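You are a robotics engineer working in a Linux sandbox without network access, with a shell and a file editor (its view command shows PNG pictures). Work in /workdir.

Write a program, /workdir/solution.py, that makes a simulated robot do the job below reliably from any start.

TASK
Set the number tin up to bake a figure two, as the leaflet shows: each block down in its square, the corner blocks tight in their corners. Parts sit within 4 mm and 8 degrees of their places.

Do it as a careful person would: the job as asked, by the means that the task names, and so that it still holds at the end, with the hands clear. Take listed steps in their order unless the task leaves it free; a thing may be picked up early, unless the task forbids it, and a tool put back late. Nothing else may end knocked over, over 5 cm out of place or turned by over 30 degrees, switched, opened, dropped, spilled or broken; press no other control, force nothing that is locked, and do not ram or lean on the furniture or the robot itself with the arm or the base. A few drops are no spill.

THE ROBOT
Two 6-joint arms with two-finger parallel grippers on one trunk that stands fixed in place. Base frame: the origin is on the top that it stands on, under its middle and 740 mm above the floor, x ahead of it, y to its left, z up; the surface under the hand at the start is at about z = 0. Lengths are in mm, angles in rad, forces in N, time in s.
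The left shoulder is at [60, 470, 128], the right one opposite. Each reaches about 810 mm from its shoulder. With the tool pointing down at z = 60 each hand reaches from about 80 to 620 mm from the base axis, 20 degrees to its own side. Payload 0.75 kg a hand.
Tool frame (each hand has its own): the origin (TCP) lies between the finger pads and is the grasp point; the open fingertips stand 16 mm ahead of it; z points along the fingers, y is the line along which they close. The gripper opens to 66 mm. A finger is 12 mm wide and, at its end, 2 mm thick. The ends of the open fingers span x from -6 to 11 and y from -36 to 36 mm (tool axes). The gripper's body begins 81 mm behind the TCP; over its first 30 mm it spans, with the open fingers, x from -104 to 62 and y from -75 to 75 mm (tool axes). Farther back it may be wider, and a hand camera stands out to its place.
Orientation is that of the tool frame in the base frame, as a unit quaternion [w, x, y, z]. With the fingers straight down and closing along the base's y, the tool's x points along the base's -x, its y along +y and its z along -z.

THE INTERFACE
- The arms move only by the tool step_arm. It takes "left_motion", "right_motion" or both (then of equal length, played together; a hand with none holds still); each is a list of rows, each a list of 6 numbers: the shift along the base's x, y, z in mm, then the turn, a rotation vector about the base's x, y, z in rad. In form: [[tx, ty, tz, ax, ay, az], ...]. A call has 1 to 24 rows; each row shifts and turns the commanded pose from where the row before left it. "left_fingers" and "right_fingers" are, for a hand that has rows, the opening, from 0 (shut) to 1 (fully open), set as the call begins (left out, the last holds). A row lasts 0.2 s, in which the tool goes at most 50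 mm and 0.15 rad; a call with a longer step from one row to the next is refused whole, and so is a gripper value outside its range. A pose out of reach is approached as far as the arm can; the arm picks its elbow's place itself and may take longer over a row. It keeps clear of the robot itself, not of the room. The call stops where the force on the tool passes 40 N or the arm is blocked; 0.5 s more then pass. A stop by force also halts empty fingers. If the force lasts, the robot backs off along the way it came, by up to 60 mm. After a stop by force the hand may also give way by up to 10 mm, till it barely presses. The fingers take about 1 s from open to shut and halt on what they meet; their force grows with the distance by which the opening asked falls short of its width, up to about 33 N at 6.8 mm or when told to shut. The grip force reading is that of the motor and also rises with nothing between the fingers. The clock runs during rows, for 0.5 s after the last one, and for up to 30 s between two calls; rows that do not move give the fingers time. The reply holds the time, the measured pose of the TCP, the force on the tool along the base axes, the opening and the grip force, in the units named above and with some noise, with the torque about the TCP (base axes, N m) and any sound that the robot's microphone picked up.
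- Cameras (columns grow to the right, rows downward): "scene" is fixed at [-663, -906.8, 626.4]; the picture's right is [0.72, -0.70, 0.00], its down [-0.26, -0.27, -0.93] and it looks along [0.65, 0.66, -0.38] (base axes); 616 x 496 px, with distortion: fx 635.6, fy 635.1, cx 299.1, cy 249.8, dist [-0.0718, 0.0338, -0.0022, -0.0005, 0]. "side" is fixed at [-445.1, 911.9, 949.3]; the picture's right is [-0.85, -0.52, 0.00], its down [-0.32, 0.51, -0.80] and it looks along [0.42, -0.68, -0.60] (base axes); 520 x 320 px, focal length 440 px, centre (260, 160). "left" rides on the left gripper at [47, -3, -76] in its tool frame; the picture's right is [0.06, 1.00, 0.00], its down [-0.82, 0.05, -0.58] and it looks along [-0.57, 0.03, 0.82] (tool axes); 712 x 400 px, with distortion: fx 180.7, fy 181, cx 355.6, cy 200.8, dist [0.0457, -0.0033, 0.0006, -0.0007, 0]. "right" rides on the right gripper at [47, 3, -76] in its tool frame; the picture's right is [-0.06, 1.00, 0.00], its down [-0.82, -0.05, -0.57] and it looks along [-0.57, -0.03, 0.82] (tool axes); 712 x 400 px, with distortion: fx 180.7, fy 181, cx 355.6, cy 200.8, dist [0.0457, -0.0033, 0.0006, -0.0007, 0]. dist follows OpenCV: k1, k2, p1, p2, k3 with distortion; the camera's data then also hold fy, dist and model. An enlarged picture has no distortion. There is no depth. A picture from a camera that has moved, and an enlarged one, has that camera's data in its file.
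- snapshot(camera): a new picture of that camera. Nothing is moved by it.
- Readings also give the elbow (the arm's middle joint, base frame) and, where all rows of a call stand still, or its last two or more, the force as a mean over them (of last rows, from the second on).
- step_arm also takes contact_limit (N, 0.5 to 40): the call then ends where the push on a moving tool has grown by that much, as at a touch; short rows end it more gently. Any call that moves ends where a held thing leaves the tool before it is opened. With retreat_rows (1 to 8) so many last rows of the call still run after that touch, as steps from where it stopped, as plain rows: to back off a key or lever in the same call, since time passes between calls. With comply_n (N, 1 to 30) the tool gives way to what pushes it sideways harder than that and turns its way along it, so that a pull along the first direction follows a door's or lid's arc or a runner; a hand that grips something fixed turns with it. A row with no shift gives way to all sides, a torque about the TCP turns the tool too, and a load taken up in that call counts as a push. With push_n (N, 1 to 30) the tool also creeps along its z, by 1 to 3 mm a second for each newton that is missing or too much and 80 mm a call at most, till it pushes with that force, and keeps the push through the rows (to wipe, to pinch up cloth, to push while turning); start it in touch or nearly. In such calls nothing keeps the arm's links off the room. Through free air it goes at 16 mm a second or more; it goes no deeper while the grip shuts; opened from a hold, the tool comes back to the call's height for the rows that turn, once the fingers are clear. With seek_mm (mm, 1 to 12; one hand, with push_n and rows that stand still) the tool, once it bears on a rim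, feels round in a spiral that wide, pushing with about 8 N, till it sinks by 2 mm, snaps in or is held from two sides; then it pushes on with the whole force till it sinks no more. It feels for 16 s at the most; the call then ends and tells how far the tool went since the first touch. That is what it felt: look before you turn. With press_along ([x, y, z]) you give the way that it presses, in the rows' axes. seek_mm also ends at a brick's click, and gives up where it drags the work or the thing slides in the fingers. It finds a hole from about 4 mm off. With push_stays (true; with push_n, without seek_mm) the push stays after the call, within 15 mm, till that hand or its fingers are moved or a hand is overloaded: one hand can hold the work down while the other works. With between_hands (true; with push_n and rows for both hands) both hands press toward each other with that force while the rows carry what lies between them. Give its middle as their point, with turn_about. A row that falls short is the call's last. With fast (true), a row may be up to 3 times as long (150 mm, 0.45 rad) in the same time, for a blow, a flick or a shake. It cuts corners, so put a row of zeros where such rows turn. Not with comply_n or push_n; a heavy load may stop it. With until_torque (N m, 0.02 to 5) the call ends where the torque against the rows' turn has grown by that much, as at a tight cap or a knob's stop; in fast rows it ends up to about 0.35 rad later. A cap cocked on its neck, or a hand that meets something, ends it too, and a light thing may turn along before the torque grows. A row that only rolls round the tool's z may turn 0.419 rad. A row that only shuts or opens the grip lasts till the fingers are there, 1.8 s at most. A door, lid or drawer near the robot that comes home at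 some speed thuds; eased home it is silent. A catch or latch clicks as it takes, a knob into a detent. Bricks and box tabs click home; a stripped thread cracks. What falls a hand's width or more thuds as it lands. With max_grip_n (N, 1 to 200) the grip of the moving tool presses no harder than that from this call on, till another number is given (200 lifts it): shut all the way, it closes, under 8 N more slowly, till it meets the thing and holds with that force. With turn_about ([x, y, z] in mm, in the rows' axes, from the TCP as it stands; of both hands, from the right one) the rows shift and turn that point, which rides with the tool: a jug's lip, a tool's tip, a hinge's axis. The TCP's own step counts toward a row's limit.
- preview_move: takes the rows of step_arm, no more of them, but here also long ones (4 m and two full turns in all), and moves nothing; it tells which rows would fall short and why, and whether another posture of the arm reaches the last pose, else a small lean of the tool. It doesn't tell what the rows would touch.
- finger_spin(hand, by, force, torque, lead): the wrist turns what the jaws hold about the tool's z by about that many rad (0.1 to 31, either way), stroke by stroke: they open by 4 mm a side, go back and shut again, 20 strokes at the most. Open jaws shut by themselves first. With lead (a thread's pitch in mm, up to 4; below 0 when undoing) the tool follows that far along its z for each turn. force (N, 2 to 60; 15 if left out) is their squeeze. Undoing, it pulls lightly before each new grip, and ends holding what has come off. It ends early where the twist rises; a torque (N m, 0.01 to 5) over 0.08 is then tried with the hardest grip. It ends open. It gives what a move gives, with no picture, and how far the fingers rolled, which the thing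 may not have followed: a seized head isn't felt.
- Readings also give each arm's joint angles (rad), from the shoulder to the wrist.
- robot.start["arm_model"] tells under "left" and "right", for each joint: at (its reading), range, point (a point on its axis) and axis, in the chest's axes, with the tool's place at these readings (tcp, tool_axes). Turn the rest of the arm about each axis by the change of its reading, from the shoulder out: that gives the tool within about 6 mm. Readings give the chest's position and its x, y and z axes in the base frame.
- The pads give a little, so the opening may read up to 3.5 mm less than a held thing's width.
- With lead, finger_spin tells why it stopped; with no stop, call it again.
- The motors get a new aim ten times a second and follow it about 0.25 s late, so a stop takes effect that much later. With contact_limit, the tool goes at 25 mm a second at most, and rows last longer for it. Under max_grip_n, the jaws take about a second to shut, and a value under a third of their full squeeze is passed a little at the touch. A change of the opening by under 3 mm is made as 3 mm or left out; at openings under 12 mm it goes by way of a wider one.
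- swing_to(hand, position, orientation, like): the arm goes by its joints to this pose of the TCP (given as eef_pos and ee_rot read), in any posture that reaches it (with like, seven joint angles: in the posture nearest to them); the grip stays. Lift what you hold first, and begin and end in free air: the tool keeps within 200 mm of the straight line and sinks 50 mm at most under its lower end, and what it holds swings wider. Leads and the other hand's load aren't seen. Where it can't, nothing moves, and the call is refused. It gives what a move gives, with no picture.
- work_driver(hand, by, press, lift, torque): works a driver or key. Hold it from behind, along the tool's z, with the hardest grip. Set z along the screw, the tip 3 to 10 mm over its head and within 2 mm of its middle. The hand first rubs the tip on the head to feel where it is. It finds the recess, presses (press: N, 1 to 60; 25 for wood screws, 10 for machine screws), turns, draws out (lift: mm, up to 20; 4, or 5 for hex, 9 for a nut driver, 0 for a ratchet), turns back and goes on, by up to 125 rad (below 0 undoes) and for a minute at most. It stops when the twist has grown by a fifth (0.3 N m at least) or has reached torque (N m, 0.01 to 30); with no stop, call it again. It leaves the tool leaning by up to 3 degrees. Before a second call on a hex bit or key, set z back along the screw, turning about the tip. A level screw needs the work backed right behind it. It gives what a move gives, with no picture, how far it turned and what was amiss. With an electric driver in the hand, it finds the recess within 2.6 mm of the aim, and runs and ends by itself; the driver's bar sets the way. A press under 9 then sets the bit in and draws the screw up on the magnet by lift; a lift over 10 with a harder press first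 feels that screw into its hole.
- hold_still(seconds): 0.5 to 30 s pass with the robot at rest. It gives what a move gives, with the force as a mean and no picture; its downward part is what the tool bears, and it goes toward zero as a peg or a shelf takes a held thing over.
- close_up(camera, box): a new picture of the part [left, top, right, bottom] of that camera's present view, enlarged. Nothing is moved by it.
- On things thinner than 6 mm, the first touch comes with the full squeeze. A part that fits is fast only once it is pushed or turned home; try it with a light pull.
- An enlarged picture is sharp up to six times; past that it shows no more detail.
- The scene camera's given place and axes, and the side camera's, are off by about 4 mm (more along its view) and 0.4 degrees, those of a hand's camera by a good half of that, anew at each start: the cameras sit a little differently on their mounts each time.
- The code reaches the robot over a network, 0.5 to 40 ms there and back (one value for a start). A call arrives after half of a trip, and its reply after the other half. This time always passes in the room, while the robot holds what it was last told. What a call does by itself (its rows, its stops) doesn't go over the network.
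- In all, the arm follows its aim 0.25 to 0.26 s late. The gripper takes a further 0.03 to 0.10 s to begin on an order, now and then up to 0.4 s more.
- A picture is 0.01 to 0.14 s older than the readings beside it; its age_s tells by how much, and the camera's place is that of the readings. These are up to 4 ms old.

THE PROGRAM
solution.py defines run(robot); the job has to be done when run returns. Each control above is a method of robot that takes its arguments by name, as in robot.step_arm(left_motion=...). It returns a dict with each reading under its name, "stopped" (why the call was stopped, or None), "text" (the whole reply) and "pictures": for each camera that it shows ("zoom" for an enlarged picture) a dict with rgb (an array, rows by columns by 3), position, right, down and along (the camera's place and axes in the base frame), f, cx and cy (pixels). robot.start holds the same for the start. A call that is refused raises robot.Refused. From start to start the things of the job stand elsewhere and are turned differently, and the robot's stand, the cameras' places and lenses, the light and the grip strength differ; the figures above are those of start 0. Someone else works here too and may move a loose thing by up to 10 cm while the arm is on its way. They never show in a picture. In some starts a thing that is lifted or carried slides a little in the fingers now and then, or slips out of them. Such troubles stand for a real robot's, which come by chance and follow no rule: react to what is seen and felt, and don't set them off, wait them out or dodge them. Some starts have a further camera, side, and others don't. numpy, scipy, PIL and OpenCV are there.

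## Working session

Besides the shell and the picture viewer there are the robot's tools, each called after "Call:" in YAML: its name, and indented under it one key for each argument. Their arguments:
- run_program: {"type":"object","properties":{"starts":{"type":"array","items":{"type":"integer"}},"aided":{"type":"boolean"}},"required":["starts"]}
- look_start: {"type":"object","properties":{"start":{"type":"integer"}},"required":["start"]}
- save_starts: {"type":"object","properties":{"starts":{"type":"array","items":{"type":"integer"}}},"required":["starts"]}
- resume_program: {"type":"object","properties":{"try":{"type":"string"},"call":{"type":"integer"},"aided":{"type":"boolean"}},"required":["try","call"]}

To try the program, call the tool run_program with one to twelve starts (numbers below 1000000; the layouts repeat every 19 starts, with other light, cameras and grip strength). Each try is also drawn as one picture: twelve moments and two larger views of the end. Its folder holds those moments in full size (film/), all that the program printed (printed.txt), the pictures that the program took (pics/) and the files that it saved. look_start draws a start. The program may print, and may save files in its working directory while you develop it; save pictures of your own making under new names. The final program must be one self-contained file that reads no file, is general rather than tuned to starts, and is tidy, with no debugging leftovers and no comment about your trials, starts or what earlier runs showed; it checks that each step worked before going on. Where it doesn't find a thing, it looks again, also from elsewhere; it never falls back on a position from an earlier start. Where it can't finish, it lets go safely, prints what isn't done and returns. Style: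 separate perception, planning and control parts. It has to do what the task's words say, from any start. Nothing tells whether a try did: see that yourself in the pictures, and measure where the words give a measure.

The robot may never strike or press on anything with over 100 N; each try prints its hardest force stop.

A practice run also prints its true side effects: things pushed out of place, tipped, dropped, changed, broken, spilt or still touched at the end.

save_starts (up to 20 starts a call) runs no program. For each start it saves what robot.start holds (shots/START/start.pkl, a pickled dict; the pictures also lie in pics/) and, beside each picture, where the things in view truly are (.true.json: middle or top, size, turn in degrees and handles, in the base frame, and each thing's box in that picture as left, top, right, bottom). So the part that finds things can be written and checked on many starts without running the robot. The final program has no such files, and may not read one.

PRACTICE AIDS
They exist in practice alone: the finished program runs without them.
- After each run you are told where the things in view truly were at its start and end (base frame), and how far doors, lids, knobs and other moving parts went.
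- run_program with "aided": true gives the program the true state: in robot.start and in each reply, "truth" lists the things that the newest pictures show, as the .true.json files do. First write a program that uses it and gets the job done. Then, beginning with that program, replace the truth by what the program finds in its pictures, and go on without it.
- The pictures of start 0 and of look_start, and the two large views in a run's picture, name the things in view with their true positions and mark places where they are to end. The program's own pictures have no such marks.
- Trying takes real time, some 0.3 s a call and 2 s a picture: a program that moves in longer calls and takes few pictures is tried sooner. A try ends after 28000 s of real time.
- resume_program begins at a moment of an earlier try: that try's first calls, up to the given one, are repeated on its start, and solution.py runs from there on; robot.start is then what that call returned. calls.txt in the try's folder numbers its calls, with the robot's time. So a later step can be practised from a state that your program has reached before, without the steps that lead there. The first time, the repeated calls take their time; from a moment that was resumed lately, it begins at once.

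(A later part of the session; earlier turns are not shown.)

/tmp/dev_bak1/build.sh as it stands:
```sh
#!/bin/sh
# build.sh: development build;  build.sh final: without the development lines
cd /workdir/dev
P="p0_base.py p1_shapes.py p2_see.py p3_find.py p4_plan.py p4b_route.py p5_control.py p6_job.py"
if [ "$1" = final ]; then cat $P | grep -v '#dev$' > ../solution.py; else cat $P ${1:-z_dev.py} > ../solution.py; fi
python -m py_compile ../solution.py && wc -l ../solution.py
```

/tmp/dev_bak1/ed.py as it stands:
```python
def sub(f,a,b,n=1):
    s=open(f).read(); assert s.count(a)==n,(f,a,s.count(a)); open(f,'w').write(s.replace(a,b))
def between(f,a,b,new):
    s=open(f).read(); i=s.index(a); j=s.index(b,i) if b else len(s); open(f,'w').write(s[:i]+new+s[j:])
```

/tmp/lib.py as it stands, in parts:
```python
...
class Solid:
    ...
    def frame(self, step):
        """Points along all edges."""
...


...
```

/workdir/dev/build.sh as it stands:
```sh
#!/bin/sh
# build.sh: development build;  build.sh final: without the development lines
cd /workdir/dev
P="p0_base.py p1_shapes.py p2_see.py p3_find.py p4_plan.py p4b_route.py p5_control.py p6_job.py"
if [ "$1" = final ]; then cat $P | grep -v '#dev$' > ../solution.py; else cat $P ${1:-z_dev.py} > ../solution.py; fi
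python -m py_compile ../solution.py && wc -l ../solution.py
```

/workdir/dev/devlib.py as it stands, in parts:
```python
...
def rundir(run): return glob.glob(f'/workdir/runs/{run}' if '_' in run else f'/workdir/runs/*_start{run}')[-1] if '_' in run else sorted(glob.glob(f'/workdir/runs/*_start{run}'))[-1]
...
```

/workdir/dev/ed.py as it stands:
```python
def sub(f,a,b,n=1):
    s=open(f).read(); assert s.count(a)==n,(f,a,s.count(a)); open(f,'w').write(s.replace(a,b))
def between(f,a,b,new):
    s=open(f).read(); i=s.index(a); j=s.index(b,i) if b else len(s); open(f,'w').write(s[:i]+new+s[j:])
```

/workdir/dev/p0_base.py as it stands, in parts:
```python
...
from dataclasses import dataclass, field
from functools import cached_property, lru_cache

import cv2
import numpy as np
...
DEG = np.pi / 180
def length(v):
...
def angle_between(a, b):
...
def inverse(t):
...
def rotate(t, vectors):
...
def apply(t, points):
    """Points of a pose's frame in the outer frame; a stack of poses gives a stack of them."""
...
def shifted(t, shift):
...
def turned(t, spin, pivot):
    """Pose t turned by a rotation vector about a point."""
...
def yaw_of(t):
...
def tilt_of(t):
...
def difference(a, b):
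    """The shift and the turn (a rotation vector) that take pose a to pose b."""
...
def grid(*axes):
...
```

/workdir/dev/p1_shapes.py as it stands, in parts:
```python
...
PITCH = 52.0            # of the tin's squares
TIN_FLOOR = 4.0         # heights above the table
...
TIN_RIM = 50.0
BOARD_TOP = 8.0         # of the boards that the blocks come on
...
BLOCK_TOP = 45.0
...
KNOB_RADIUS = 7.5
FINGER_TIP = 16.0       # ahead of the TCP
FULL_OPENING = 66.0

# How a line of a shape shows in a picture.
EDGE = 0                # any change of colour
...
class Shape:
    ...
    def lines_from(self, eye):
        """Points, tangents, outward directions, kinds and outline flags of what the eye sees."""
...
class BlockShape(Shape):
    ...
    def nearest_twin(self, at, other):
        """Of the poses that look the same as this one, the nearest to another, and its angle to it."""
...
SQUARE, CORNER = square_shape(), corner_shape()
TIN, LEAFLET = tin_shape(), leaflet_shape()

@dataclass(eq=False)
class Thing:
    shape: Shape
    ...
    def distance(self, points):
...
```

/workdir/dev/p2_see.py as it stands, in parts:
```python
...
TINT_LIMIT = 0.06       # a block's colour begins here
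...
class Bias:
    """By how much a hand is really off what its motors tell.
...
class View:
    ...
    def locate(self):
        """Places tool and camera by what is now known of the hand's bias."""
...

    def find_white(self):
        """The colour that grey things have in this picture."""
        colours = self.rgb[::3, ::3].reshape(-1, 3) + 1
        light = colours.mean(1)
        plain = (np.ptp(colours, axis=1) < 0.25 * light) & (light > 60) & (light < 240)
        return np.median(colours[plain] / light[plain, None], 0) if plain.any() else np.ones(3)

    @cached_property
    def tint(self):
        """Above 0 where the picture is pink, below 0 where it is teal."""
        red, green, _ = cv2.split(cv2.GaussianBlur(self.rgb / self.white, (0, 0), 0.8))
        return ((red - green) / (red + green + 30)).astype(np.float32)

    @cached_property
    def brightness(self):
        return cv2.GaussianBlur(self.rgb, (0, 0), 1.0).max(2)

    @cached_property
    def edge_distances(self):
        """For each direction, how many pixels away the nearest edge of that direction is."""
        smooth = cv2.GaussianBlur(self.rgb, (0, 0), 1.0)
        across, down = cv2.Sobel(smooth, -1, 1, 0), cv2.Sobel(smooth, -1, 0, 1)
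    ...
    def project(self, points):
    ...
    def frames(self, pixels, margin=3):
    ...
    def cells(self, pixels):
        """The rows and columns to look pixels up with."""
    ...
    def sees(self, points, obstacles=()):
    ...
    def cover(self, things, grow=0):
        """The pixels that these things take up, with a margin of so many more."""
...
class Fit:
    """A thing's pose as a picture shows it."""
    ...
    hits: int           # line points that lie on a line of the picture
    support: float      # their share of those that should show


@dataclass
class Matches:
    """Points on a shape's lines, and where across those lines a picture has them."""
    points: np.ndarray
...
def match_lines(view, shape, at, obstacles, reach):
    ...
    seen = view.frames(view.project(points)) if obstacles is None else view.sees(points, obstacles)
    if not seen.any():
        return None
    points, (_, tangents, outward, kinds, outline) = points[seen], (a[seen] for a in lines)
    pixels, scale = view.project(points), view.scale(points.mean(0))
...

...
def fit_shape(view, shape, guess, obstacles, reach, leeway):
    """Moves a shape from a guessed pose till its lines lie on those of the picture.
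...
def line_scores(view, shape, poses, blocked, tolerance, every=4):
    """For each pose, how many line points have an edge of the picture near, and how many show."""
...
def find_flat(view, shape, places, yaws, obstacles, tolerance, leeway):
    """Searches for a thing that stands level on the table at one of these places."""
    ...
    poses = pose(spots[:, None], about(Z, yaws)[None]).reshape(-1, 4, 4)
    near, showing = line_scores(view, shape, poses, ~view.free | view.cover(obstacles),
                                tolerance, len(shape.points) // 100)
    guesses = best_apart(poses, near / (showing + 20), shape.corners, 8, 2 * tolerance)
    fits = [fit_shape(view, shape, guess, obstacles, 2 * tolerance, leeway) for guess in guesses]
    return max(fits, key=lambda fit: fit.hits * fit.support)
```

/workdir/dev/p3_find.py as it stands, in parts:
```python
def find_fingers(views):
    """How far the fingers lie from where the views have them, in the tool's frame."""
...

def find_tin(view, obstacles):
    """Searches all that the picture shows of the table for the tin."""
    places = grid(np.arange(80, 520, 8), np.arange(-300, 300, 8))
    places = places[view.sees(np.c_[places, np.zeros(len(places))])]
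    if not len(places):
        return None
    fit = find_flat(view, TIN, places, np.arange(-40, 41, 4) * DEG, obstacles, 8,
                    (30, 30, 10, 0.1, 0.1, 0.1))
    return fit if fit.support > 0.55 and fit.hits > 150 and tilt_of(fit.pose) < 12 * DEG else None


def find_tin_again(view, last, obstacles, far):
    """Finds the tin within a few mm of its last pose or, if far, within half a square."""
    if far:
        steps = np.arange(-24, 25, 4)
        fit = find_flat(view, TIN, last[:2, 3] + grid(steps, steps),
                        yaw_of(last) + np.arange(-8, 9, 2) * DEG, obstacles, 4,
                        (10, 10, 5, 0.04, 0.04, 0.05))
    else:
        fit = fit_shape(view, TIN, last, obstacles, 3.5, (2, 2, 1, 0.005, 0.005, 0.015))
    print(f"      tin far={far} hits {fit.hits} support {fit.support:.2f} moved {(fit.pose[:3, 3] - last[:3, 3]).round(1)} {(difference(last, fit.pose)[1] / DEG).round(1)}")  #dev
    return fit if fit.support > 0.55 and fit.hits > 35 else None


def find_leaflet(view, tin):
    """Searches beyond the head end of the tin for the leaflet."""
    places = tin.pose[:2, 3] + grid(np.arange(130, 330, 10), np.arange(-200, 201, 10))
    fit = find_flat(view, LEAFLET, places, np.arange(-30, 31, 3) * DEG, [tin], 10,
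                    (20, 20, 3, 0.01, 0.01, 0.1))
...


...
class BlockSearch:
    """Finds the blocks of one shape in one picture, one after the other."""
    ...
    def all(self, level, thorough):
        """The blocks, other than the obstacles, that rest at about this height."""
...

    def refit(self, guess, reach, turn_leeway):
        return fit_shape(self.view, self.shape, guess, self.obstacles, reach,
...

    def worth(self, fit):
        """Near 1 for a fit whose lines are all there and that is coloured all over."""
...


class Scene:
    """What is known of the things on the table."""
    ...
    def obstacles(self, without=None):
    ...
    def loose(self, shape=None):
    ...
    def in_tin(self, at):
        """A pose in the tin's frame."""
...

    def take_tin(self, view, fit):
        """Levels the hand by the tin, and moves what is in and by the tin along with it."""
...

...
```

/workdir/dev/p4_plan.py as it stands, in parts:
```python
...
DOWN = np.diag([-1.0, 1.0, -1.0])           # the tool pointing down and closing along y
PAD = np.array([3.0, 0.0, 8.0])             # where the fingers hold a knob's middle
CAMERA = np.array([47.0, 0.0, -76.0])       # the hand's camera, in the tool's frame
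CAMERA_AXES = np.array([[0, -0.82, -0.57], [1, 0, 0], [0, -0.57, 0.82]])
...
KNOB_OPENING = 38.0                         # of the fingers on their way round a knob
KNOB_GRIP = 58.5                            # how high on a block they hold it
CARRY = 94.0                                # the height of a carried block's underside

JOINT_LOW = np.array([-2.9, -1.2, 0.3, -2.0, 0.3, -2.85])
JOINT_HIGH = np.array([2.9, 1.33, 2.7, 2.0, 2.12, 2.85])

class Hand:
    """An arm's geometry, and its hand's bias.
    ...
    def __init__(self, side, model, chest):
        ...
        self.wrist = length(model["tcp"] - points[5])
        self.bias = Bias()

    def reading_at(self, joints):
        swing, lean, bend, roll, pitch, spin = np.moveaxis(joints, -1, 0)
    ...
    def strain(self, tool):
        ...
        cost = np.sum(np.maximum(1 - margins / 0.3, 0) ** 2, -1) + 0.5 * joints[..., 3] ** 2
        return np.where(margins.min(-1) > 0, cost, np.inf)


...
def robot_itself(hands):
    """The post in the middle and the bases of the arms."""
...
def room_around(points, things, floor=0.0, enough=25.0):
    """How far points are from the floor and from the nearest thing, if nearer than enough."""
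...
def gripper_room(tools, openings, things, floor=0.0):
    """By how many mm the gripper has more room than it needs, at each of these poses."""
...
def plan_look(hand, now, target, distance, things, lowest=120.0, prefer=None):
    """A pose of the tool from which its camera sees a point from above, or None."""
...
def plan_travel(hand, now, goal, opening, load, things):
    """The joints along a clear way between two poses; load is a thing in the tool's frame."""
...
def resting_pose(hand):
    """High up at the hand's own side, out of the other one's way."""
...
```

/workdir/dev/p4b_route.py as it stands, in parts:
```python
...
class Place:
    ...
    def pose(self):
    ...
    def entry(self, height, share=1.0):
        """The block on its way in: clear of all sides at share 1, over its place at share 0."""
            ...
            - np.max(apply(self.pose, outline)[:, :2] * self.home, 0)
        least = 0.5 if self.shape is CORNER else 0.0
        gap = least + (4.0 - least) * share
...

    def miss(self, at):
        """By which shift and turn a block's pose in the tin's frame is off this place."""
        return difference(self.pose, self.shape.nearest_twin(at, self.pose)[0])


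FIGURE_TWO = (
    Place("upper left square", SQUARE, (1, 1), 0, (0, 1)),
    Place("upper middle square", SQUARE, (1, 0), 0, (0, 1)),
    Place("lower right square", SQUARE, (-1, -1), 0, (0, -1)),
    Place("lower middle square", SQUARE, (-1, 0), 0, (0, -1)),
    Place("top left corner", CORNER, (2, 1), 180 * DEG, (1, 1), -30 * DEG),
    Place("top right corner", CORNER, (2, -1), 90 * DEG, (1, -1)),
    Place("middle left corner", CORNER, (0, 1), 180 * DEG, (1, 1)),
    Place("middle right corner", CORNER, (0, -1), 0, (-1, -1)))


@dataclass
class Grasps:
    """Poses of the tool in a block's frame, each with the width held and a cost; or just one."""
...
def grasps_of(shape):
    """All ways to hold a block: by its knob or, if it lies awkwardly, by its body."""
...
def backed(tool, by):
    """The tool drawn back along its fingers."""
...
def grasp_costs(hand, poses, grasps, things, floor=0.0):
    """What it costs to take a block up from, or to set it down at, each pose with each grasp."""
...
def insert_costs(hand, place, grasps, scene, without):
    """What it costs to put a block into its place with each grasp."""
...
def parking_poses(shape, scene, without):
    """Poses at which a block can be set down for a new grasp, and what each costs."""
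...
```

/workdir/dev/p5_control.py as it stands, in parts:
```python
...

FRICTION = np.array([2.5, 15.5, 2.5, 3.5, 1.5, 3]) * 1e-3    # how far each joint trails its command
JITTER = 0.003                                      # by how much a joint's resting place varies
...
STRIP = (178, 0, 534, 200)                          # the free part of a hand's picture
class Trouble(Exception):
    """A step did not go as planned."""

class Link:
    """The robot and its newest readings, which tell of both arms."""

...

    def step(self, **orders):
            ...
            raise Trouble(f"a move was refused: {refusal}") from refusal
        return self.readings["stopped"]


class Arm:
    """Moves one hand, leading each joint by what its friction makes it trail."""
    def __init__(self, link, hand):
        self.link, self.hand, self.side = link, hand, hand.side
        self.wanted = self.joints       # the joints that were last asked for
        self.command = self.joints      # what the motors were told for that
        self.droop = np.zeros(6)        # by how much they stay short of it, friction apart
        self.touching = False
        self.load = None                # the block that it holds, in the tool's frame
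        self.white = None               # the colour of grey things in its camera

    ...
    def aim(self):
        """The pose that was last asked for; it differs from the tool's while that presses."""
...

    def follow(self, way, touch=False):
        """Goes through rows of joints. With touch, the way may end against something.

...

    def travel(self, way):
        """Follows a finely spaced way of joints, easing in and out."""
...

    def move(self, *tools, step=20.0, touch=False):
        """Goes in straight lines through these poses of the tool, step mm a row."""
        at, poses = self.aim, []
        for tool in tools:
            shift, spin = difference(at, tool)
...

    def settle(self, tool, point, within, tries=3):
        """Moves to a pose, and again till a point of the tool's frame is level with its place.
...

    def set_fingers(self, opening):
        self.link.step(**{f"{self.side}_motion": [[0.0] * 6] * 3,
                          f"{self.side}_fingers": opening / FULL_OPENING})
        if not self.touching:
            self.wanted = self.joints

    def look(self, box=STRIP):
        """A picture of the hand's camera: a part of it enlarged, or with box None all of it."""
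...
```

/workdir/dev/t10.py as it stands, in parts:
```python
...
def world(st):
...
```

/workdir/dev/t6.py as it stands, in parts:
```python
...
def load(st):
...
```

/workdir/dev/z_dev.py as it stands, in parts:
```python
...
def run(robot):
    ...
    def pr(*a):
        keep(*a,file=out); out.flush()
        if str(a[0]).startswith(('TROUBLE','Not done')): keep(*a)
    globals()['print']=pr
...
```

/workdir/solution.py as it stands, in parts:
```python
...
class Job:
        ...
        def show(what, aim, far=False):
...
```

```bash
cd /workdir/dev; python - <<'E'
from ed import *
f='p2_see.py'
sub(f,'''    @cached_property
    def brightness(self):''','''    @cached_property
    def vivid(self):
        """The pixels that can show nothing grey."""
        return np.abs(self.tint) > 2.5 * TINT_LIMIT

    @cached_property
    def brightness(self):''')
sub(f,'''    if not seen.any():
        return None
    points, (_''','''    if shape is TIN:
        seen &= ~view.vivid[view.cells(view.project(points))]
    if not seen.any():
        return None
    points, (_''')
sub(f,'''    near, showing = line_scores(view, shape, poses, ~view.free | view.cover(obstacles),
                                tolerance, len(shape.points) // 100)
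''','''    blocked = ~view.free | view.vivid | view.cover(obstacles)
    near, showing = line_scores(view, shape, poses, blocked, tolerance, len(shape.points) // 100)
''')
sub(f,'''    return max(fits, key=lambda fit: fit.hits * fit.support)''','''    return max(fits, key=lambda fit: fit.merit)''')
sub(f,'''    support: float      # their share of those that should show
''','''    support: float      # their share of those that should show

    @property
    def merit(self):
        return self.hits * self.support
''')
f='p3_find.py'
between(f,'def find_tin(view','def find_leaflet','''def find_tin(view, obstacles):
    """Searches all that the picture shows of the table for the tin."""
    places = grid(np.arange(80, 520, 8), np.arange(-300, 300, 8))
    places = places[view.frames(view.project(np.c_[places, np.zeros(len(places))]))]
    if not len(places):
        return None
    fit = find_flat(view, TIN, places, np.arange(-40, 41, 4) * DEG, obstacles, 8,
                    (30, 30, 10, 0.1, 0.1, 0.1))
    print(f"      tin anywhere hits {fit.hits} support {fit.support:.2f} at {fit.pose[:3, 3].round()}")  #dev
    return fit if fit.support > 0.6 and fit.hits > 120 and tilt_of(fit.pose) < 12 * DEG else None


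def find_tin_again(view, last, obstacles):
    """Finds the tin within half a square of its last pose."""
    fit = fit_shape(view, TIN, last, obstacles, 3.5, (2, 2, 1, 0.005, 0.005, 0.015))
    if fit.support < 0.85:
        print(f"      tin near hits {fit.hits} support {fit.support:.2f}")  #dev
        steps = np.arange(-24, 25, 4)
        far = find_flat(view, TIN, last[:2, 3] + grid(steps, steps),
                        yaw_of(last) + np.arange(-8, 9, 2) * DEG, obstacles, 4,
                        (10, 10, 5, 0.04, 0.04, 0.05))
        if far.merit > 1.15 * fit.merit:
            fit = far
    print(f"      tin hits {fit.hits} support {fit.support:.2f} moved {(fit.pose[:3, 3] - last[:3, 3]).round(1)} {(difference(last, fit.pose)[1] / DEG).round(1)}")  #dev
    return fit if fit.support > 0.65 and fit.hits > 30 else None


''')
between(f,'    def refit(self','    def worth(','''    def refit(self, guess, reach, turn_leeway, leeway=None):
        leeway = [leeway] * 3 if leeway else [2 * reach, 2 * reach, 5]
        return fit_shape(self.view, self.shape, guess, self.obstacles, reach, leeway + [turn_leeway] * 3)

    def best_of(self, fits):
        """The pose of the worthiest fit, and its worth. Of nearly equal ones the first is taken."""
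        worths = np.array([self.worth(fit) for fit in fits])
        best = np.argmax(worths > worths.max() - 0.025)
        return fits[best].pose, worths[best]

''')
between(f,'    def take_tin(self',None,'''    def missing(self):
        """The shapes of which fewer blocks are known than the figure takes."""
        return [shape for shape in (SQUARE, CORNER)
                if sum(block.shape is shape for block in self.blocks) < 4]

    def take_tin(self, view, fit):
        """Levels the hand by the tin, and moves what is in and by the tin along with it."""
        seen = view.bias.level(view.reading, fit.pose)
        view.locate()
        if self.tin is not None:
            along = [block for block in self.blocks if self.holds(block.middle)]
            if self.leaflet is not None and length(seen[:3, 3] - self.tin.pose[:3, 3]) < 35:
                along.append(self.leaflet)
            for thing in along:
                thing.pose = seen @ self.in_tin(thing.pose)
        self.tin = Thing(TIN, seen)

    def see_tin(self, view, load=None, anywhere=False, least=0.0):
        """Whether the picture shows the tin with at least this support; brings it up to date."""
        held = [Thing(load.shape, view.tool @ load.pose)] if load else []
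        fit = find_tin(view, held) if anywhere else find_tin_again(view, self.tin.pose, self.blocks + held)
        if fit is None or fit.support < least:
            return False
        self.take_tin(view, fit)
        return True

    def shown_share(self, view, block):
        """How much of a block the picture should show."""
        points = block.shape.lines_from(apply(inverse(block.pose), view.eye))[0]
        return view.sees(apply(block.pose, points[::3]), self.things(block)).mean()

    def see_block(self, view, block, least=0.6):
        """Whether the picture shows a block about where it was; brings its pose up to date."""
        search = BlockSearch(view, block.shape, self.things(block))
        seen, worth = search.best_of([search.refit(block.pose, reach, 0.025 * reach) for reach in (2, 4, 7)])
        print(f"      {block.shape.name} at {block.middle.round(0)} worth {worth:.2f} moved {(seen[:3, 3] - block.pose[:3, 3]).round(1)} {(difference(block.pose, seen)[1] / DEG).round(1)}")  #dev
        if worth > least:
            block.pose = seen
        return worth > least

    def see_blocks(self, view, thorough=False):
        """Brings the loose blocks in a picture up to date and adds new ones; returns those seen."""
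        seen, unseen = [], {}
        for block in self.loose():
            shown = self.shown_share(view, block)
            if shown > 0.4 and self.see_block(view, block, 0.72):
                seen.append(block)
            else:
                unseen[block] = shown
        self.blocks = [block for block in self.blocks if block not in unseen]
        found = []
        for level in (5.0, TIN_RIM) if thorough else (5.0,):
            for shape in (SQUARE, CORNER):
                found += BlockSearch(view, shape, self.things() + found).all(level, thorough)
        for block, shown in unseen.items():
            same = [new for new in found if new.shape is block.shape
                    and length(new.middle - block.middle) < 30]
            if same:
                block.pose = block.shape.nearest_twin(same[0].pose, block.pose)[0]
                found.remove(same[0])
                seen.append(block)
            if same or shown < 0.75:
                self.blocks.append(block)
            print(f"      unseen {block.shape.name} {block.middle.round(0)} tilt {tilt_of(block.pose) / DEG:.0f} shown {shown:.2f} again {bool(same)}") if shown >= 0.4 or same else None  #dev
        for new in found:  #dev
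            print(f"      new {new.shape.name} {new.middle.round(0)} tilt {tilt_of(new.pose) / DEG:.0f}")  #dev
        self.blocks += found
        return seen + found

    def see_held(self, view, load):
        """Whether the picture shows the load, a block in the tool's frame; brings it up to date."""
        search, last = BlockSearch(view, load.shape, self.things()), view.tool @ load.pose
        seen, worth = search.best_of([search.refit(last, 1.5, 0.01, 0.6),
                                      search.refit(last, 3, 0.06), search.refit(last, 7, 0.15)])
        if worth < 0.6:
            print(f"      held near worth {worth:.2f}")  #dev
            pad = apply(view.tool, PAD)
            spins = rotate(view.tool, grid([0], np.arange(-90, 91, 10), (-12, 0, 12)) * DEG)
            swung = search.best_of([search.refit(turned(last, spin, pad), 6, 0.15) for spin in spins])
            if swung[1] > max(worth + 0.15, 0.68):
                seen, worth = swung
        moved = difference(load.pose, inverse(view.tool) @ seen)  #dev
        print(f"      held worth {worth:.2f} moved {moved[0].round(1)} {(moved[1] / DEG).round(1)}")  #dev
        if worth > 0.5:
            load.pose = inverse(view.tool) @ seen
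        return worth > 0.5
''')
f='p1_shapes.py'
sub(f,'''FULL_OPENING = 66.0
''','''FULL_OPENING = 66.0
PAD = np.array([3.0, 0.0, 8.0])     # where the fingers hold a knob's middle, in the tool's frame
''')
f='p4_plan.py'
sub(f,"PAD = np.array([3.0, 0.0, 8.0])             # where the fingers hold a knob's middle\n","")
sub(f,"CARRY = 94.0 ","CARRY = 98.0 ")
sub(f,'''        self.bias = Bias()
''','''        self.bias = Bias()
        self.mishaps = []       # poses of the tool at which a step went wrong
''')
sub(f,'''        return np.where(margins.min(-1) > 0, cost, np.inf)
''','''        for mishap in self.mishaps:
            apart = (tool - mishap)[..., :3, :] / (0.7, 0.7, 0.7, 50)
            cost = cost + 2 * np.exp(-np.sum(apart ** 2, (-1, -2)))
        return np.where(margins.min(-1) > 0, cost, np.inf)
''')
f='p4b_route.py'
sub(f,"least = 0.5 if self.shape is CORNER else 0.0","least = 0.7 if self.shape is CORNER else 0.0")
sub(f,'''self.shape.nearest_twin(at, self.pose)[0])

''','''self.shape.nearest_twin(at, self.pose)[0])

    def seats(self, at, slack=1.0):
        """Whether a block at this pose in the tin's frame is down in this place, not up on a rib."""
        shift, spin = self.miss(at)
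        print(f"      seat {self.name}: {shift.round(1)} {(spin / DEG).round(1)}")  #dev
        misses = np.array([np.abs(shift[:2]).max(), shift[2], length(spin[:2]), abs(spin[2])])
        return np.all(misses < slack * np.array([1.7, 1.8, 2 * DEG, 3 * DEG]))

    def is_blocked_by(self, shape, at):
        """Whether a block at this pose in the tin's frame is in the way of this place."""
        outline = apply(at, shape.wire) * (1, 1, 0) + BLOCK_TOP / 2 * Z
        return min(Thing(self.shape, self.entry(TIN_FLOOR, share)).distance(outline).min()
                   for share in (0, 1)) < 2

''')
between(f,'@dataclass\nclass Start',None,'''STOP_COST = 4.0         # of setting a block down for a new grasp


@dataclass
class Start:
    """How the move of a block begins. twin is that of its look-alike poses which is meant."""
    cost: float
    hand: Hand
    grasp: Grasps
    block: Thing
    twin: np.ndarray


def cheapest_start(hands, scene, blocks, onward=None):
    """The best way to take up one of the blocks, given what it costs each hand to go on with each grasp."""
    starts = []
    for block in blocks:
        twins, grasps = block.pose @ block.shape.symmetries, grasps_of(block.shape)
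        for hand in hands:
            costs = grasp_costs(hand, twins, grasps, scene.obstacles(block), min(block.lowest, BOARD_TOP))
            costs += onward[hand] if onward else 0
            twin, grasp = np.unravel_index(np.argmin(costs), costs.shape)
            starts.append(Start(costs.min(), hand, grasps[grasp], block, twins[twin]))
    return min(starts, key=lambda start: start.cost)


def plan_stops(hands, scene, place, without):
    """What the way to a place costs by way of up to two stops for a new grasp.

    Returns the poses to stop at, the cost from each of them, and that with each hand's grasps.
    """
    grasps, things = grasps_of(place.shape), scene.obstacles(without)
    poses, fees = parking_poses(place.shape, scene, without)
    holds = {hand: grasp_costs(hand, poses, grasps, things) for hand in hands}
    onward = inserts = {hand: insert_costs(hand, place, grasps, scene, without) for hand in hands}
    for _ in range(2):
        rest = STOP_COST + fees + np.min([holds[hand] + onward[hand] for hand in hands], (0, 2))
        onward = {hand: np.minimum(inserts[hand], np.min(holds[hand] + rest[:, None], 0, initial=np.inf))
                  for hand in hands}
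    return poses, rest, onward


def plan_start(hands, scene, blocks, place):
    """How to begin the cheapest chain of grasps and stops that takes one of some blocks to a place."""
    inserts = {hand: insert_costs(hand, place, grasps_of(place.shape), scene, blocks[0]) for hand in hands}
    start = cheapest_start(hands, scene, blocks, inserts)
    for block in sorted(blocks, key=lambda block: tilt_of(block.pose) > 45 * DEG):
        if start.cost > STOP_COST + 2:
            other = cheapest_start(hands, scene, [block], plan_stops(hands, scene, place, block)[2])
            start = min(start, other, key=lambda start: start.cost)
            if np.isfinite(other.cost):
                break
    return start


def grasps_on(load, width):
    """The grasp that a hand has of its load, for each of the load's look-alike poses."""
    tools = inverse(load.pose @ load.shape.symmetries)
    return Grasps(tools, np.full(len(tools), width), np.zeros(len(tools)))


def plan_delivery(hands, scene, hand, load, width, place):
    """Where a hand is to take its load: its look-alike pose in the tool's frame that is meant,
    and the pose to set it down at, or None for its place. Returns None if there is no way."""
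    grasps = grasps_on(load, width)
    direct = insert_costs(hand, place, grasps, scene, None)
    if direct.min() > STOP_COST + 2:
        poses, rest, _ = plan_stops(hands, scene, place, None)
        costs = grasp_costs(hand, poses, grasps, scene.obstacles()) + np.minimum(rest, 100)[:, None]
        if costs.min(initial=np.inf) < direct.min():
            stop, twin = np.unravel_index(np.argmin(costs), costs.shape)
            return inverse(grasps.tools[twin]), poses[stop]
    return (inverse(grasps.tools[np.argmin(direct)]), None) if np.isfinite(direct.min()) else None


def plan_aside(scene, hand, load, width):
    """A free pose outside the tin at which a hand can set its load down, or None."""
    poses = [at for at in parking_poses(load.shape, scene, None)[0] if not scene.holds(at[:3, 3])]
    if not poses:
        return None
    costs = grasp_costs(hand, np.array(poses), grasps_on(load, width), scene.obstacles())[:, 0]
    costs += tilt_of(np.array(poses))
    return poses[np.argmin(costs)] if np.isfinite(costs.min()) else None
''')
f='p5_control.py'
between(f,'FRICTION =','JITTER','FRICTION = np.array([2, 14.5, 3.5, 3, 2, 2.5]) * 1e-3    # how far each joint trails its command\n')
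sub(f,'''class Link:''','''def droop(joints):
    """By how much the arm's weight keeps its joints from their command."""
    upper, fore = np.sin(joints[1]), np.sin(joints[1] + joints[2])
    return np.array([0, 17 * upper + 10 * fore, 10 * fore, 0, 0, 0]) * -1e-3


class Link:''')
sub(f,'''        self.command = self.joints      # what the motors were told for that
        self.droop = np.zeros(6)        # by how much they stay short of it, friction apart
        self.touching = False
''','''        self.command = self.wanted + droop(self.wanted)     # what the motors are taken to aim at
        self.goal = self.tool           # the pose that it last set out for
        self.touching = False
''')
between(f,'    def follow(self','    def travel(self','''    def drive(self, commands):
        """Takes the motors' aim through rows of joints."""
        rows = []
        for command in commands:
            shift, spin = difference(self.hand.reading_at(self.command), self.hand.reading_at(command))
            parts = int(max(length(shift) / 49, length(spin) / 0.148)) + 1
            rows += [(np.r_[shift, spin] / parts).tolist()] * parts
            self.command = command
        rows += [[0.0] * 6] * 2
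        try:
            for i in range(0, len(rows), 24):
                self.link.step(**{f"{self.side}_motion": rows[i:i + 24]})
        except Trouble:
            self.wanted, self.command, self.touching = self.joints, self.joints + droop(self.joints), False
            raise

    def follow(self, way, touch=False):
        """Goes through rows of joints. With touch, the way may end against something.

        A free arm learns from each miss. One that touches something does not, so that it
        never presses harder from move to move.
        """
        way = np.vstack([self.wanted, way])
        start, commands = self.joints, []
        lead = (self.command - droop(self.wanted) - self.wanted) * self.touching
        moving = np.minimum(np.ptp(way, axis=0) / JITTER, 1)
        for before, joints in zip(way, way[1:]):
            heading = np.sign(joints - before) * (np.abs(joints - before) > 1e-5)
            lead = np.where(heading, (1 - moving) * lead * self.touching + moving * heading * FRICTION, lead)
            commands.append(joints + lead + droop(joints))
        self.drive(commands)
        self.wanted, self.touching = way[-1], touch
        if not touch:
            gain = min(0.45 + 2 * np.abs(self.joints - start).max(), 0.9)
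            self.command = self.command - gain * np.clip(self.wanted - self.joints, -0.03, 0.03)
            self.wanted = self.joints

    def relax(self):
        """Stops pressing, and stays where it is."""
        if self.touching:
            self.drive([self.joints + droop(self.joints)])
            self.wanted, self.touching = self.joints, False

''')
sub(f,'''        return self.readings["stopped"]
''','''        if self.readings["stopped"]:
            raise Trouble(f"a move was stopped: {self.readings['stopped']}")
''')
sub(f,'''        at, poses = self.aim, []
''','''        at, poses, self.goal = self.aim, [], tools[-1]
''')
sub(f,'''        if not self.touching:
            self.wanted = self.joints

    def look''','''        self.wanted = self.joints

    def look''')
sub(f,'''    def set_fingers(self, opening):
''','''    def set_fingers(self, opening):
        self.relax()
''')
E
cat > p6_job.py <<'E'


class Worker:
    """Takes the hands about, looks with them, and handles one block at a time."""

    def __init__(self, robot):
        link, start = Link(robot), robot.start
        self.hands = [Hand(side, start["arm_model"][side], np.array(start["chest position"]))
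                      for side in ("right", "left")]
        self.arms = {hand: Arm(link, hand) for hand in self.hands}
        self.busy = self.arms[self.hands[0]]        # the arm that moved last
        self.scene = Scene(robot_itself(self.hands))

    def travel(self, arm, tool):
        self.busy, arm.goal = arm, tool
        way = plan_travel(arm.hand, arm.aim, tool, arm.opening, arm.load, self.scene.obstacles())
        if way is None:
            raise Trouble(f"the {arm.side} arm has no clear way")
        arm.travel(way)

    def rest(self, arm):
        if length(arm.tool[:3, 3] - resting_pose(arm.hand)[:3, 3]) > 40:
            self.travel(arm, resting_pose(arm.hand))

    def go(self, arm, tool):
        """Takes one hand to a pose, after the other one has made way."""
        for other in self.arms.values():
            if other is not arm:
                self.rest(other)
        self.travel(arm, tool)

    def look_at(self, target, distance, arm=None, lowest=130.0, prefer=None, box=STRIP):
        """A picture of a point from above, by this arm or by the better placed one; or None."""
        arms = [arm] if arm else sorted(
            self.arms.values(), key=lambda arm: -target @ arm.hand.outward - 60 * (arm is self.busy))
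        for share in (1, 0.85, 0.7):
            for arm in arms:
                tool = plan_look(arm.hand, arm.tool, target, share * distance,
                                 self.scene.obstacles(), lowest, prefer)
                if tool is not None:
                    self.go(arm, tool)
                    return arm.look(box)
        return None

    def find_tin(self, arm, view=None):
        """Searches for the tin in this picture, then in others; returns the one that shows it."""
        scene, out = self.scene, arm.hand.outward
        middle = scene.tin.pose[:3, 3] if scene.tin else 280 * X
        views = (self.look_at(middle + offset, 370, arm, 200 if scene.leaflet else 270, out)
                 for offset in (0 * X, 70 * out, -70 * out, -70 * X, 70 * X))
        for view in chain([view], views):
            if view is not None and scene.see_tin(view, arm.load, anywhere=True):
                return view
        raise Trouble("the tin is not to be seen")

    def watch(self, arm, block, within, all_round=False):
        """Looks that a block is still within so many mm of where the hand is going for it."""
        scene, view = self.scene, arm.look()
        if scene.holds(block.middle):
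            scene.see_tin(view)
        before, hidden = block.pose, scene.shown_share(view, block) < 0.45
        seen = block in scene.see_blocks(view) if all_round else scene.see_block(view, block)
        if not seen and (all_round or not hidden):
            scene.blocks = [other for other in scene.blocks if other is not block]
            raise Trouble(f"the {block.shape.name} is no longer where it was")
        if length(apply(block.pose, block.shape.inside) - apply(before, block.shape.inside)).max() > within:
            raise Trouble(f"the {block.shape.name} has moved")

    def grip(self, arm, block, width):
        opening = arm.opening
        arm.set_fingers(0)
        print("   width", arm.opening)  #dev
        if abs(arm.opening + 1.5 - width) > 4:
            arm.set_fingers(opening)
            raise Trouble(f"the fingers missed the {block.shape.name}")
        self.scene.blocks.remove(block)
        arm.load = Thing(block.shape, inverse(arm.tool) @ block.pose)

    def let_go(self, arm):
        """Opens the fingers where they are; returns the block."""
        block = Thing(arm.load.shape, arm.tool @ arm.load.pose)
        arm.set_fingers(KNOB_OPENING if arm.opening < 25 else FULL_OPENING)
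        arm.load = None
        self.scene.blocks.append(block)
        return block

    def lift(self, arm):
        """Takes the load straight up to the height at which it is carried."""
        rise = CARRY - Thing(arm.load.shape, arm.tool @ arm.load.pose).lowest
        if rise > 8:
            arm.move(shifted(arm.tool, 6 * Z), shifted(arm.tool, rise * Z))

    def pick(self, start):
        arm, block, grasp = self.arms[start.hand], start.block, start.grasp
        block.pose = start.twin
        arm.set_fingers(float(grasp.openings))
        self.go(arm, backed(block.pose @ grasp.tools, 70))
        self.watch(arm, block, 30, all_round=True)
        things, floor = self.scene.obstacles(block), min(block.lowest, BOARD_TOP)
        if gripper_room(block.pose @ grasp.tools, grasp.openings, things, floor) < -2:
            raise Trouble(f"the hand has no room at the {block.shape.name}")
        arm.move(backed(block.pose @ grasp.tools, 25))
        self.watch(arm, block, 12)
        for _ in range(3):
            arm.move(block.pose @ grasp.tools, step=12)
            self.watch(arm, block, 8)
            miss = np.abs(apply(inverse(arm.tool) @ block.pose @ grasp.tools, PAD) - PAD)
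            print("   grasp miss", miss.round(1))  #dev
            if np.all(miss < (1.7, 2.2, 2.2)):
                break
        if miss.max() > 4.5:
            raise Trouble(f"the hand does not get to the {block.shape.name}")
        self.grip(arm, block, grasp.widths)
        self.lift(arm)
        self.scene.see_held(arm.look(), arm.load)

    def holding_at(self, arm, at):
        """The tool's pose that has the load at a pose in the tin's frame."""
        return self.scene.tin.pose @ at @ inverse(arm.load.pose)

    def sight(self, arm, aim, least=0.0):
        """Looks at the load and the tin; returns how far the load is off a pose in the tin's frame."""
        view = arm.look()
        if not self.scene.see_held(view, arm.load):
            raise Trouble("the held block is not to be seen")
        if not self.scene.see_tin(view, arm.load, least=least):
            raise Trouble("the tin is not where it was")
        at = self.scene.in_tin(view.tool @ arm.load.pose)
        print(f"   z {aim[2, 3]:.0f}: off aim {difference(aim, at)[0].round(1)} {(difference(aim, at)[1] / DEG).round(1)}")  #dev
        return length(apply(at, arm.load.shape.inside) - apply(aim, arm.load.shape.inside)).max()

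    def bring(self, arm, *poses, step=20.0, touch=False):
        """Moves the load through poses in the tin's frame."""
        arm.move(*(self.holding_at(arm, at) for at in poses), step=step, touch=touch)

    def lower_into_tin(self, arm, at):
        """Carries the load to a pose in the tin's frame, coming from straight above."""
        height = Thing(arm.load.shape, at).lowest
        high, rim = (shifted(at, (above - height) * Z) for above in (CARRY, TIN_RIM + 10))
        self.go(arm, self.holding_at(arm, high))
        self.sight(arm, high, least=0.78)
        for _ in range(3):
            self.bring(arm, rim)
            if self.sight(arm, rim) < 5:
                break
        arm.settle(self.holding_at(arm, shifted(rim, -2 * Z)), arm.load.middle, (1.5, 4))
        self.bring(arm, at, step=12)
        if self.sight(arm, at) > 8:
            raise Trouble("the block met something on its way into the tin")

    def set_down(self, arm, place):
        """Sets the load down from just above its place, and pushes a corner block home."""
        over = place.entry(OVER_RIBS, 0)
        if self.sight(arm, over) > 10:
            raise Trouble("the block does not get over its place")
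        arm.settle(self.holding_at(arm, over), arm.load.pose[:3, 3], (0.6, 2))
        print("   settled", (self.scene.in_tin(arm.tool @ arm.load.pose)[:3, 3] - over[:3, 3]).round(1))  #dev
        down = place.entry(TIN_FLOOR - 2, 0)
        self.bring(arm, down, step=4, touch=True)
        print("   pressed", (self.scene.in_tin(arm.tool @ arm.load.pose)[:3, 3] - place.pose[:3, 3]).round(1))  #dev
        if place.shape is CORNER:
            self.bring(arm, shifted(down, (*np.multiply(place.home, 2.5), 1)), step=2, touch=True)
        if self.sight(arm, place.pose) > 12:
            raise Trouble("the block does not go down")

    def sits(self, view, place, block, slack=1.0):
        """Whether a picture shows a block down in a place."""
        scene = self.scene
        return (scene.see_tin(view) and scene.see_block(view, block, 0.55)
                and place.seats(scene.in_tin(block.pose), slack))

    def insert(self, arm, place):
        """Puts the load into its place; while it comes to lie on a rib, it is lifted and set anew."""
        self.lower_into_tin(arm, place.entry(OVER_RIBS + 5))
        self.bring(arm, *(place.entry(OVER_RIBS + 5 * share, share) for share in (0.75, 0.5, 0.25, 0)), step=4)
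        for tries_left in range(5, -1, -1):
            self.set_down(arm, place)
            block = self.let_go(arm)
            if self.sits(arm.look(), place, block) or not tries_left:
                break
            self.grip(arm, block, 2 * KNOB_RADIUS)
            arm.move(shifted(arm.tool, 6 * Z), step=4)
        arm.move(backed(arm.tool, 45))
        if not self.sits(arm.look(), place, block, 1.25):
            raise Trouble(f"the {place.name} does not sit right")
        self.scene.placed[place] = block

    def park(self, arm, at):
        """Sets the load down at a pose, in the tin or beside it."""
        if self.scene.holds(at[:3, 3]):
            at = self.scene.in_tin(at)
            self.lower_into_tin(arm, shifted(at, 10 * Z))
            tool = self.holding_at(arm, shifted(at, -1.5 * Z))
        else:
            self.go(arm, shifted(at, CARRY * Z) @ inverse(arm.load.pose))
            self.scene.see_held(arm.look(), arm.load)
            tool = at @ inverse(arm.load.pose)
            arm.move(shifted(tool, 14 * Z))
        arm.move(tool, step=4, touch=True)
        block = self.let_go(arm)
        arm.move(backed(arm.tool, 45))
        self.scene.see_block(arm.look(), block)

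    def set_aside(self, arm):
        at = plan_aside(self.scene, arm.hand, arm.load, arm.opening)
        if at is None:
            raise Trouble("there is no room to set the block down")
        self.park(arm, at)

    def get_clear(self, arm):
        """Draws a hand up and away from whatever it was at."""
        arm.relax()
        if arm.load is not None and arm.opening < KNOB_RADIUS:
            arm.load = None
        if arm.load is not None:
            self.lift(arm)
        elif arm.tool[2, 3] < 135:
            back = backed(arm.tool, 35)
            arm.move(back, shifted(back, max(140 - back[2, 3], 0) * Z))


# ======================================================================================
# The job
# ======================================================================================

ROUNDS = 50             # steps, failed ones included, before the job is given up
SEARCHES = 6


class Job:
    """Fills the places in the leaflet's order, and finds its way back after a failed step."""

    def __init__(self, robot):
        self.worker = Worker(robot)
        self.scene, self.hands = self.worker.scene, self.worker.hands
        self.unsurveyed = list(self.worker.arms.values())
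        self.failures = 0       # in a row
        self.searches = 0
        self.searched = False   # since anything last went wrong
        self.lost_at = None     # where that was

    def survey(self, arm):
        """Looks over an arm's half of the table, and finds where its fingers really are."""
        worker, scene, out = self.worker, self.scene, arm.hand.outward
        views = [worker.look_at(280 * X + y * out, 370, arm, 270, out) for y in (370, 200, 40)]
        views = [view for view in views if view is not None]
        arm.white = np.median([view.white for view in views], 0)
        arm.hand.bias.offset += find_fingers(views)
        views[-1].locate()
        worker.find_tin(arm, views[-1])
        if scene.leaflet is None:
            scene.leaflet = self.find_leaflet(arm)
        for view in views[::-1]:
            view.locate()
            scene.see_blocks(view)

    def find_leaflet(self, arm):
        """The leaflet; if it cannot be made out, the hands keep off the room behind the tin."""
        tin = self.scene.tin
        for ahead, aside in ((230, 40), (190, 70), (150, 40), (190, 140)):
            target = tin.pose[:3, 3] + ahead * X + aside * arm.hand.outward
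            view = self.worker.look_at(target, 400, arm, 285, -X, None)
            fit = view and find_leaflet(view, tin)
            print("leaflet", ahead, fit and (fit.pose[:3, 3].round(), round(yaw_of(fit.pose) / DEG), fit.hits, round(fit.support, 2)))  #dev
            if fit:
                return Thing(LEAFLET, fit.pose)
        return Thing(LEAFLET, tin.pose @ pose((2.5 * PITCH + 20) * X))

    def search(self):
        """Looks all over the table till no block is missing, first where one most likely is."""
        scene = self.scene
        self.searches, self.searched = self.searches + 1, True
        fellows = [block.middle for block in scene.loose(scene.missing()[0])]
        likely = self.lost_at if self.lost_at is not None else np.mean(fellows or [280 * X], 0)
        spots = grid((90, 270, 450), (-440, -220, 0, 220, 440), [0])
        spots = spots[room_around(spots + 5 * Z, scene.fixtures, -100) > 0]
        for spot in spots[np.argsort(length(spots - likely))]:
            view = self.worker.look_at(spot, 340) if scene.missing() else None
            if view is not None:
                scene.see_blocks(view, thorough=True)

    def inspect(self):
        """Looks whether the placed blocks still sit right, and for loose ones in the tin."""
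        worker, scene = self.worker, self.scene
        view = worker.look_at(scene.tin.pose[:3, 3], 300, prefer=worker.busy.hand.outward)
        if view is None or not scene.see_tin(view, least=0.78):
            view = worker.find_tin(worker.busy, view)
        doubtful = [place for place, block in scene.placed.items()
                    if not (scene.see_block(view, block) and place.seats(scene.in_tin(block.pose), 1.5))]
        unsure = {place: scene.placed.pop(place) for place in doubtful}
        scene.see_blocks(view, thorough=True)
        for place in FIGURE_TWO:
            for block in scene.loose(place.shape):
                near = length(place.miss(scene.in_tin(block.pose))[0]) < 6
                if place not in scene.placed and near and (place in unsure or place is self.next_place()):
                    view = worker.look_at(block.middle, 190, lowest=110, prefer=None)
                    if view is not None and worker.sits(view, place, block, 1.25):
                        scene.placed[place] = block

    def next_place(self):
        return next((place for place in FIGURE_TWO if place not in self.scene.placed), None)

    def fetch(self, place):
        """Takes up a block for a place or, if one is in that place's way, sets it aside."""
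        worker, scene = self.worker, self.scene
        home = apply(scene.tin.pose, place.pose[:3, 3])
        strays = sorted((block for block in scene.loose() if scene.holds(block.middle)),
                        key=lambda block: length(block.middle - home))
        blocks = [block for block in strays if block.shape is place.shape][:1] or scene.loose(place.shape)
        in_the_way = [block for block in strays if block not in blocks
                      and place.is_blocked_by(block.shape, scene.in_tin(block.pose))]
        if not blocks:
            raise Trouble(f"no {place.shape.name} block is to be found")
        start = (cheapest_start(self.hands, scene, in_the_way) if in_the_way
                 else plan_start(self.hands, scene, blocks, place))
        print(f"{place.name}: {start.hand.side} cost {start.cost:.1f} width {start.grasp.widths} tilt {angle_between(start.grasp.tools[:3, 2], -Z) / DEG:.0f} from {start.block.middle.round()} leaning {tilt_of(start.block.pose) / DEG:.0f}")  #dev
        if not np.isfinite(start.cost):
            scene.blocks.remove(start.block)
            raise Trouble(f"no hand can take the {start.block.shape.name} block")
        worker.pick(start)
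        if in_the_way:
            worker.set_aside(worker.busy)

    def deliver(self, arm, place):
        plan = plan_delivery(self.hands, self.scene, arm.hand, arm.load, arm.opening, place)
        if plan is None:
            raise Trouble("the block cannot be taken anywhere as it is held")
        arm.load.pose, stop = plan
        print("   to", "its place" if stop is None else (stop[:3, 3].round(), round(tilt_of(stop) / DEG)))  #dev
        if stop is None:
            self.worker.insert(arm, place)
        else:
            self.worker.park(arm, stop)

    def recover(self):
        """Gets the hand clear after a failed step, and looks how things stand."""
        worker, scene, arm = self.worker, self.scene, self.worker.busy
        self.lost_at, self.searched = apply(arm.tool, PAD) * (1, 1, 0), False
        arm.hand.mishaps.append(arm.goal)
        worker.get_clear(arm)
        if self.unsurveyed:
            return
        if arm.load is not None:
            if self.failures < 2 and arm.load.shape is self.next_place().shape:
                scene.see_held(arm.look(), arm.load)
                worker.find_tin(arm)
                return
            worker.set_aside(arm)
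        if scene.tin.distance(self.lost_at + 25 * Z) < 90:
            self.inspect()
        if not scene.holds(self.lost_at):
            view = worker.look_at(self.lost_at, 320)
            if view is not None:
                scene.see_blocks(view, thorough=True)

    def advance(self):
        """Takes the next step; returns whether the job is done."""
        worker, scene, place = self.worker, self.scene, self.next_place()
        while self.unsurveyed:
            self.survey(self.unsurveyed[0])
            self.unsurveyed.pop(0)
        if place is None:
            self.inspect()
            return self.next_place() is None
        if worker.busy.load is None:
            if scene.missing() and not self.searched and self.searches < SEARCHES:
                self.search()
            self.fetch(place)
        if worker.busy.load is not None:
            self.deliver(worker.busy, place)
        return False

    def finish(self):
        """Leaves both hands empty and clear of everything, as far as that can be done."""
        worker = self.worker
        for arm in sorted(worker.arms.values(), key=lambda arm: arm is not worker.busy):
            for _ in range(3):
                try:
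                    worker.get_clear(arm)
                    if arm.load is not None:
                        worker.set_aside(arm)
                    worker.rest(arm)
                    break
                except Trouble as trouble:
                    print(f"While clearing away: {trouble}.")

    def run(self):
        done = False
        for _ in range(ROUNDS):
            try:
                if self.failures:
                    self.recover()
                done = self.advance()
                self.failures = 0
            except Trouble as trouble:
                self.failures += 1
                print(f"Trying again: {trouble}.")
            if done or self.failures > 7:
                break
        self.finish()
        if not done:
            empty = [place.name for place in FIGURE_TWO if place not in self.scene.placed]
            print("Not done:", ", ".join(empty) or "the last look at the tin")


def run(robot):
    Job(robot).run()
E
python - <<'E'
from ed import *
sub('p0_base.py','from functools import cached_property, lru_cache\n','from functools import cached_property, lru_cache\nfrom itertools import chain\n')
sub('p4_plan.py','''
JOINT_LOW''','''OVER_RIBS = 10.5                            # and its height just before it is set down

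JOINT_LOW''')
sub('z_dev.py',"('TROUBLE','Not done')","('Trying','While','Not done')")
E
cat > t10b.py <<'E'
from t10 import *
for st in map(int,sys.argv[1:]):
    hands,sc=world(st); out=[]
    for pl in FIGURE_TWO:
        t=time.time(); s=plan_start(hands,sc,sc.loose(pl.shape),pl); sc.blocks.remove(s.block)
        q=plan_delivery(hands,sc,s.hand,Thing(pl.shape,inverse(s.grasp.tools)),s.grasp.widths,pl)[1]
        az=np.arctan2(*(pl.pose@s.grasp.tools)[1::-1,0])/DEG
        out.append(f'{s.hand.side[0]} {s.cost:.1f} t{angle_between(s.grasp.tools[:3,2],-Z)/DEG:.0f} '+(f'a{az:.0f}' if q is None else str(sc.in_tin(q)[:3,3].round()))+f' {time.time()-t:.1f}s'); s.block.pose=sc.tin.pose@pl.pose; sc.placed[pl]=s.block; sc.blocks.append(s.block)
    print(st,' | '.join(out))
    for h in hands[1:]: print([[plan_look(h,resting_pose(h),sc.tin.pose[:3,3]+a*X+b*h.outward,400*k,[sc.tin],285,-X) is not None for k in (1,.85,.7)] for a,b in ((230, 40), (190, 70), (150, 40), (190, 140))])
E
python t10b.py 7 12; ./build.sh
```

```text
7 l 0.3 t0 a-135 0.6s | l 0.2 t0 a-135 0.4s | l 0.3 t0 a135 0.6s | l 0.2 t0 a135 0.5s | l 4.6 t10 a-150 0.4s | r 8.0 t20 a-105 2.5s | r 7.6 t10 [ 10. -36.   6.] 3.2s | r 3.6 t0 a105 0.6s
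[[False, False, False], [False, False, False], [False, False, False], [True, False, False]]
12 l 0.3 t0 a-135 0.4s | l 0.2 t0 a-135 0.5s | l 0.3 t0 a45 0.6s | l 0.2 t0 a135 0.7s | r 6.5 t20 a-105 3.1s | r 3.0 t0 a135 0.3s | r 4.1 t10 a-120 0.5s | r 3.1 t0 a105 0.6s
[[True, False, False], [True, False, False], [True, False, False], [True, False, False]]
1969 ../solution.py
```

```bash
cd /workdir/dev; python - <<'E'
from ed import *
f='p6_job.py'
between(f,'    def survey(self','    def search(self','''    def survey(self):
        """Looks over the table with each hand, and finds where its fingers really are."""
        worker, scene, pictures = self.worker, self.scene, []
        for arm in worker.arms.values():
            out = arm.hand.outward
            views = [worker.look_at(280 * X + y * out, 370, arm, 270, out) for y in (370, 200, 40)]
            views = [view for view in views if view is not None]
            arm.white = np.median([view.white for view in views], 0)
            arm.hand.bias.offset += find_fingers(views)
            views[-1].locate()
            worker.find_tin(arm, views[-1])
            pictures += views[::-1]
        scene.leaflet = self.find_leaflet()
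        for view in pictures:
            view.locate()
            scene.see_blocks(view)

    def find_leaflet(self):
        """The leaflet; if it cannot be made out, the hands keep off all the room behind the tin."""
        tin = self.scene.tin
        for offset in ((230, 50, 0), (230, -50, 0), (190, 130, 0), (190, -130, 0)):
            view = self.worker.look_at(tin.pose[:3, 3] + offset, 400, None, 285, -X, None)
            fit = view and find_leaflet(view, tin)
            print("leaflet", offset, fit and (fit.pose[:3, 3].round(), round(yaw_of(fit.pose) / DEG), fit.hits, round(fit.support, 2)))  #dev
            if fit:
                return Thing(LEAFLET, fit.pose)
        return Thing(LEAFLET, tin.pose @ pose((2.5 * PITCH + 20) * X))

''')
sub(f,"        self.unsurveyed = list(self.worker.arms.values())\n","")
sub(f,"        if self.unsurveyed:\n            return","        if scene.leaflet is None:\n            return")
sub(f,'''        while self.unsurveyed:
            self.survey(self.unsurveyed[0])
            self.unsurveyed.pop(0)
''','''        if scene.leaflet is None:
            self.survey()
''')
E
cat > sumry.py <<'E'
import sys,re
from devlib import rundir
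for run in sys.argv[1:]:
    print('==',run)
    for l in open(rundir(run)+'/log.txt'):
        l=l.rstrip()
        if l.startswith('      seat'): print('    ',l.split(':')[1],end='')
        elif not l.startswith('    '):
            if l.startswith('   z'): print(' |',l.strip().replace('off aim ',''),end='')
            elif l.startswith('   '): print(' |',re.sub(' +',' ',l.strip()),end='')
            else: print('\n'+l,end='')
    print()
E
./build.sh
```

```text
1968 ../solution.py
```

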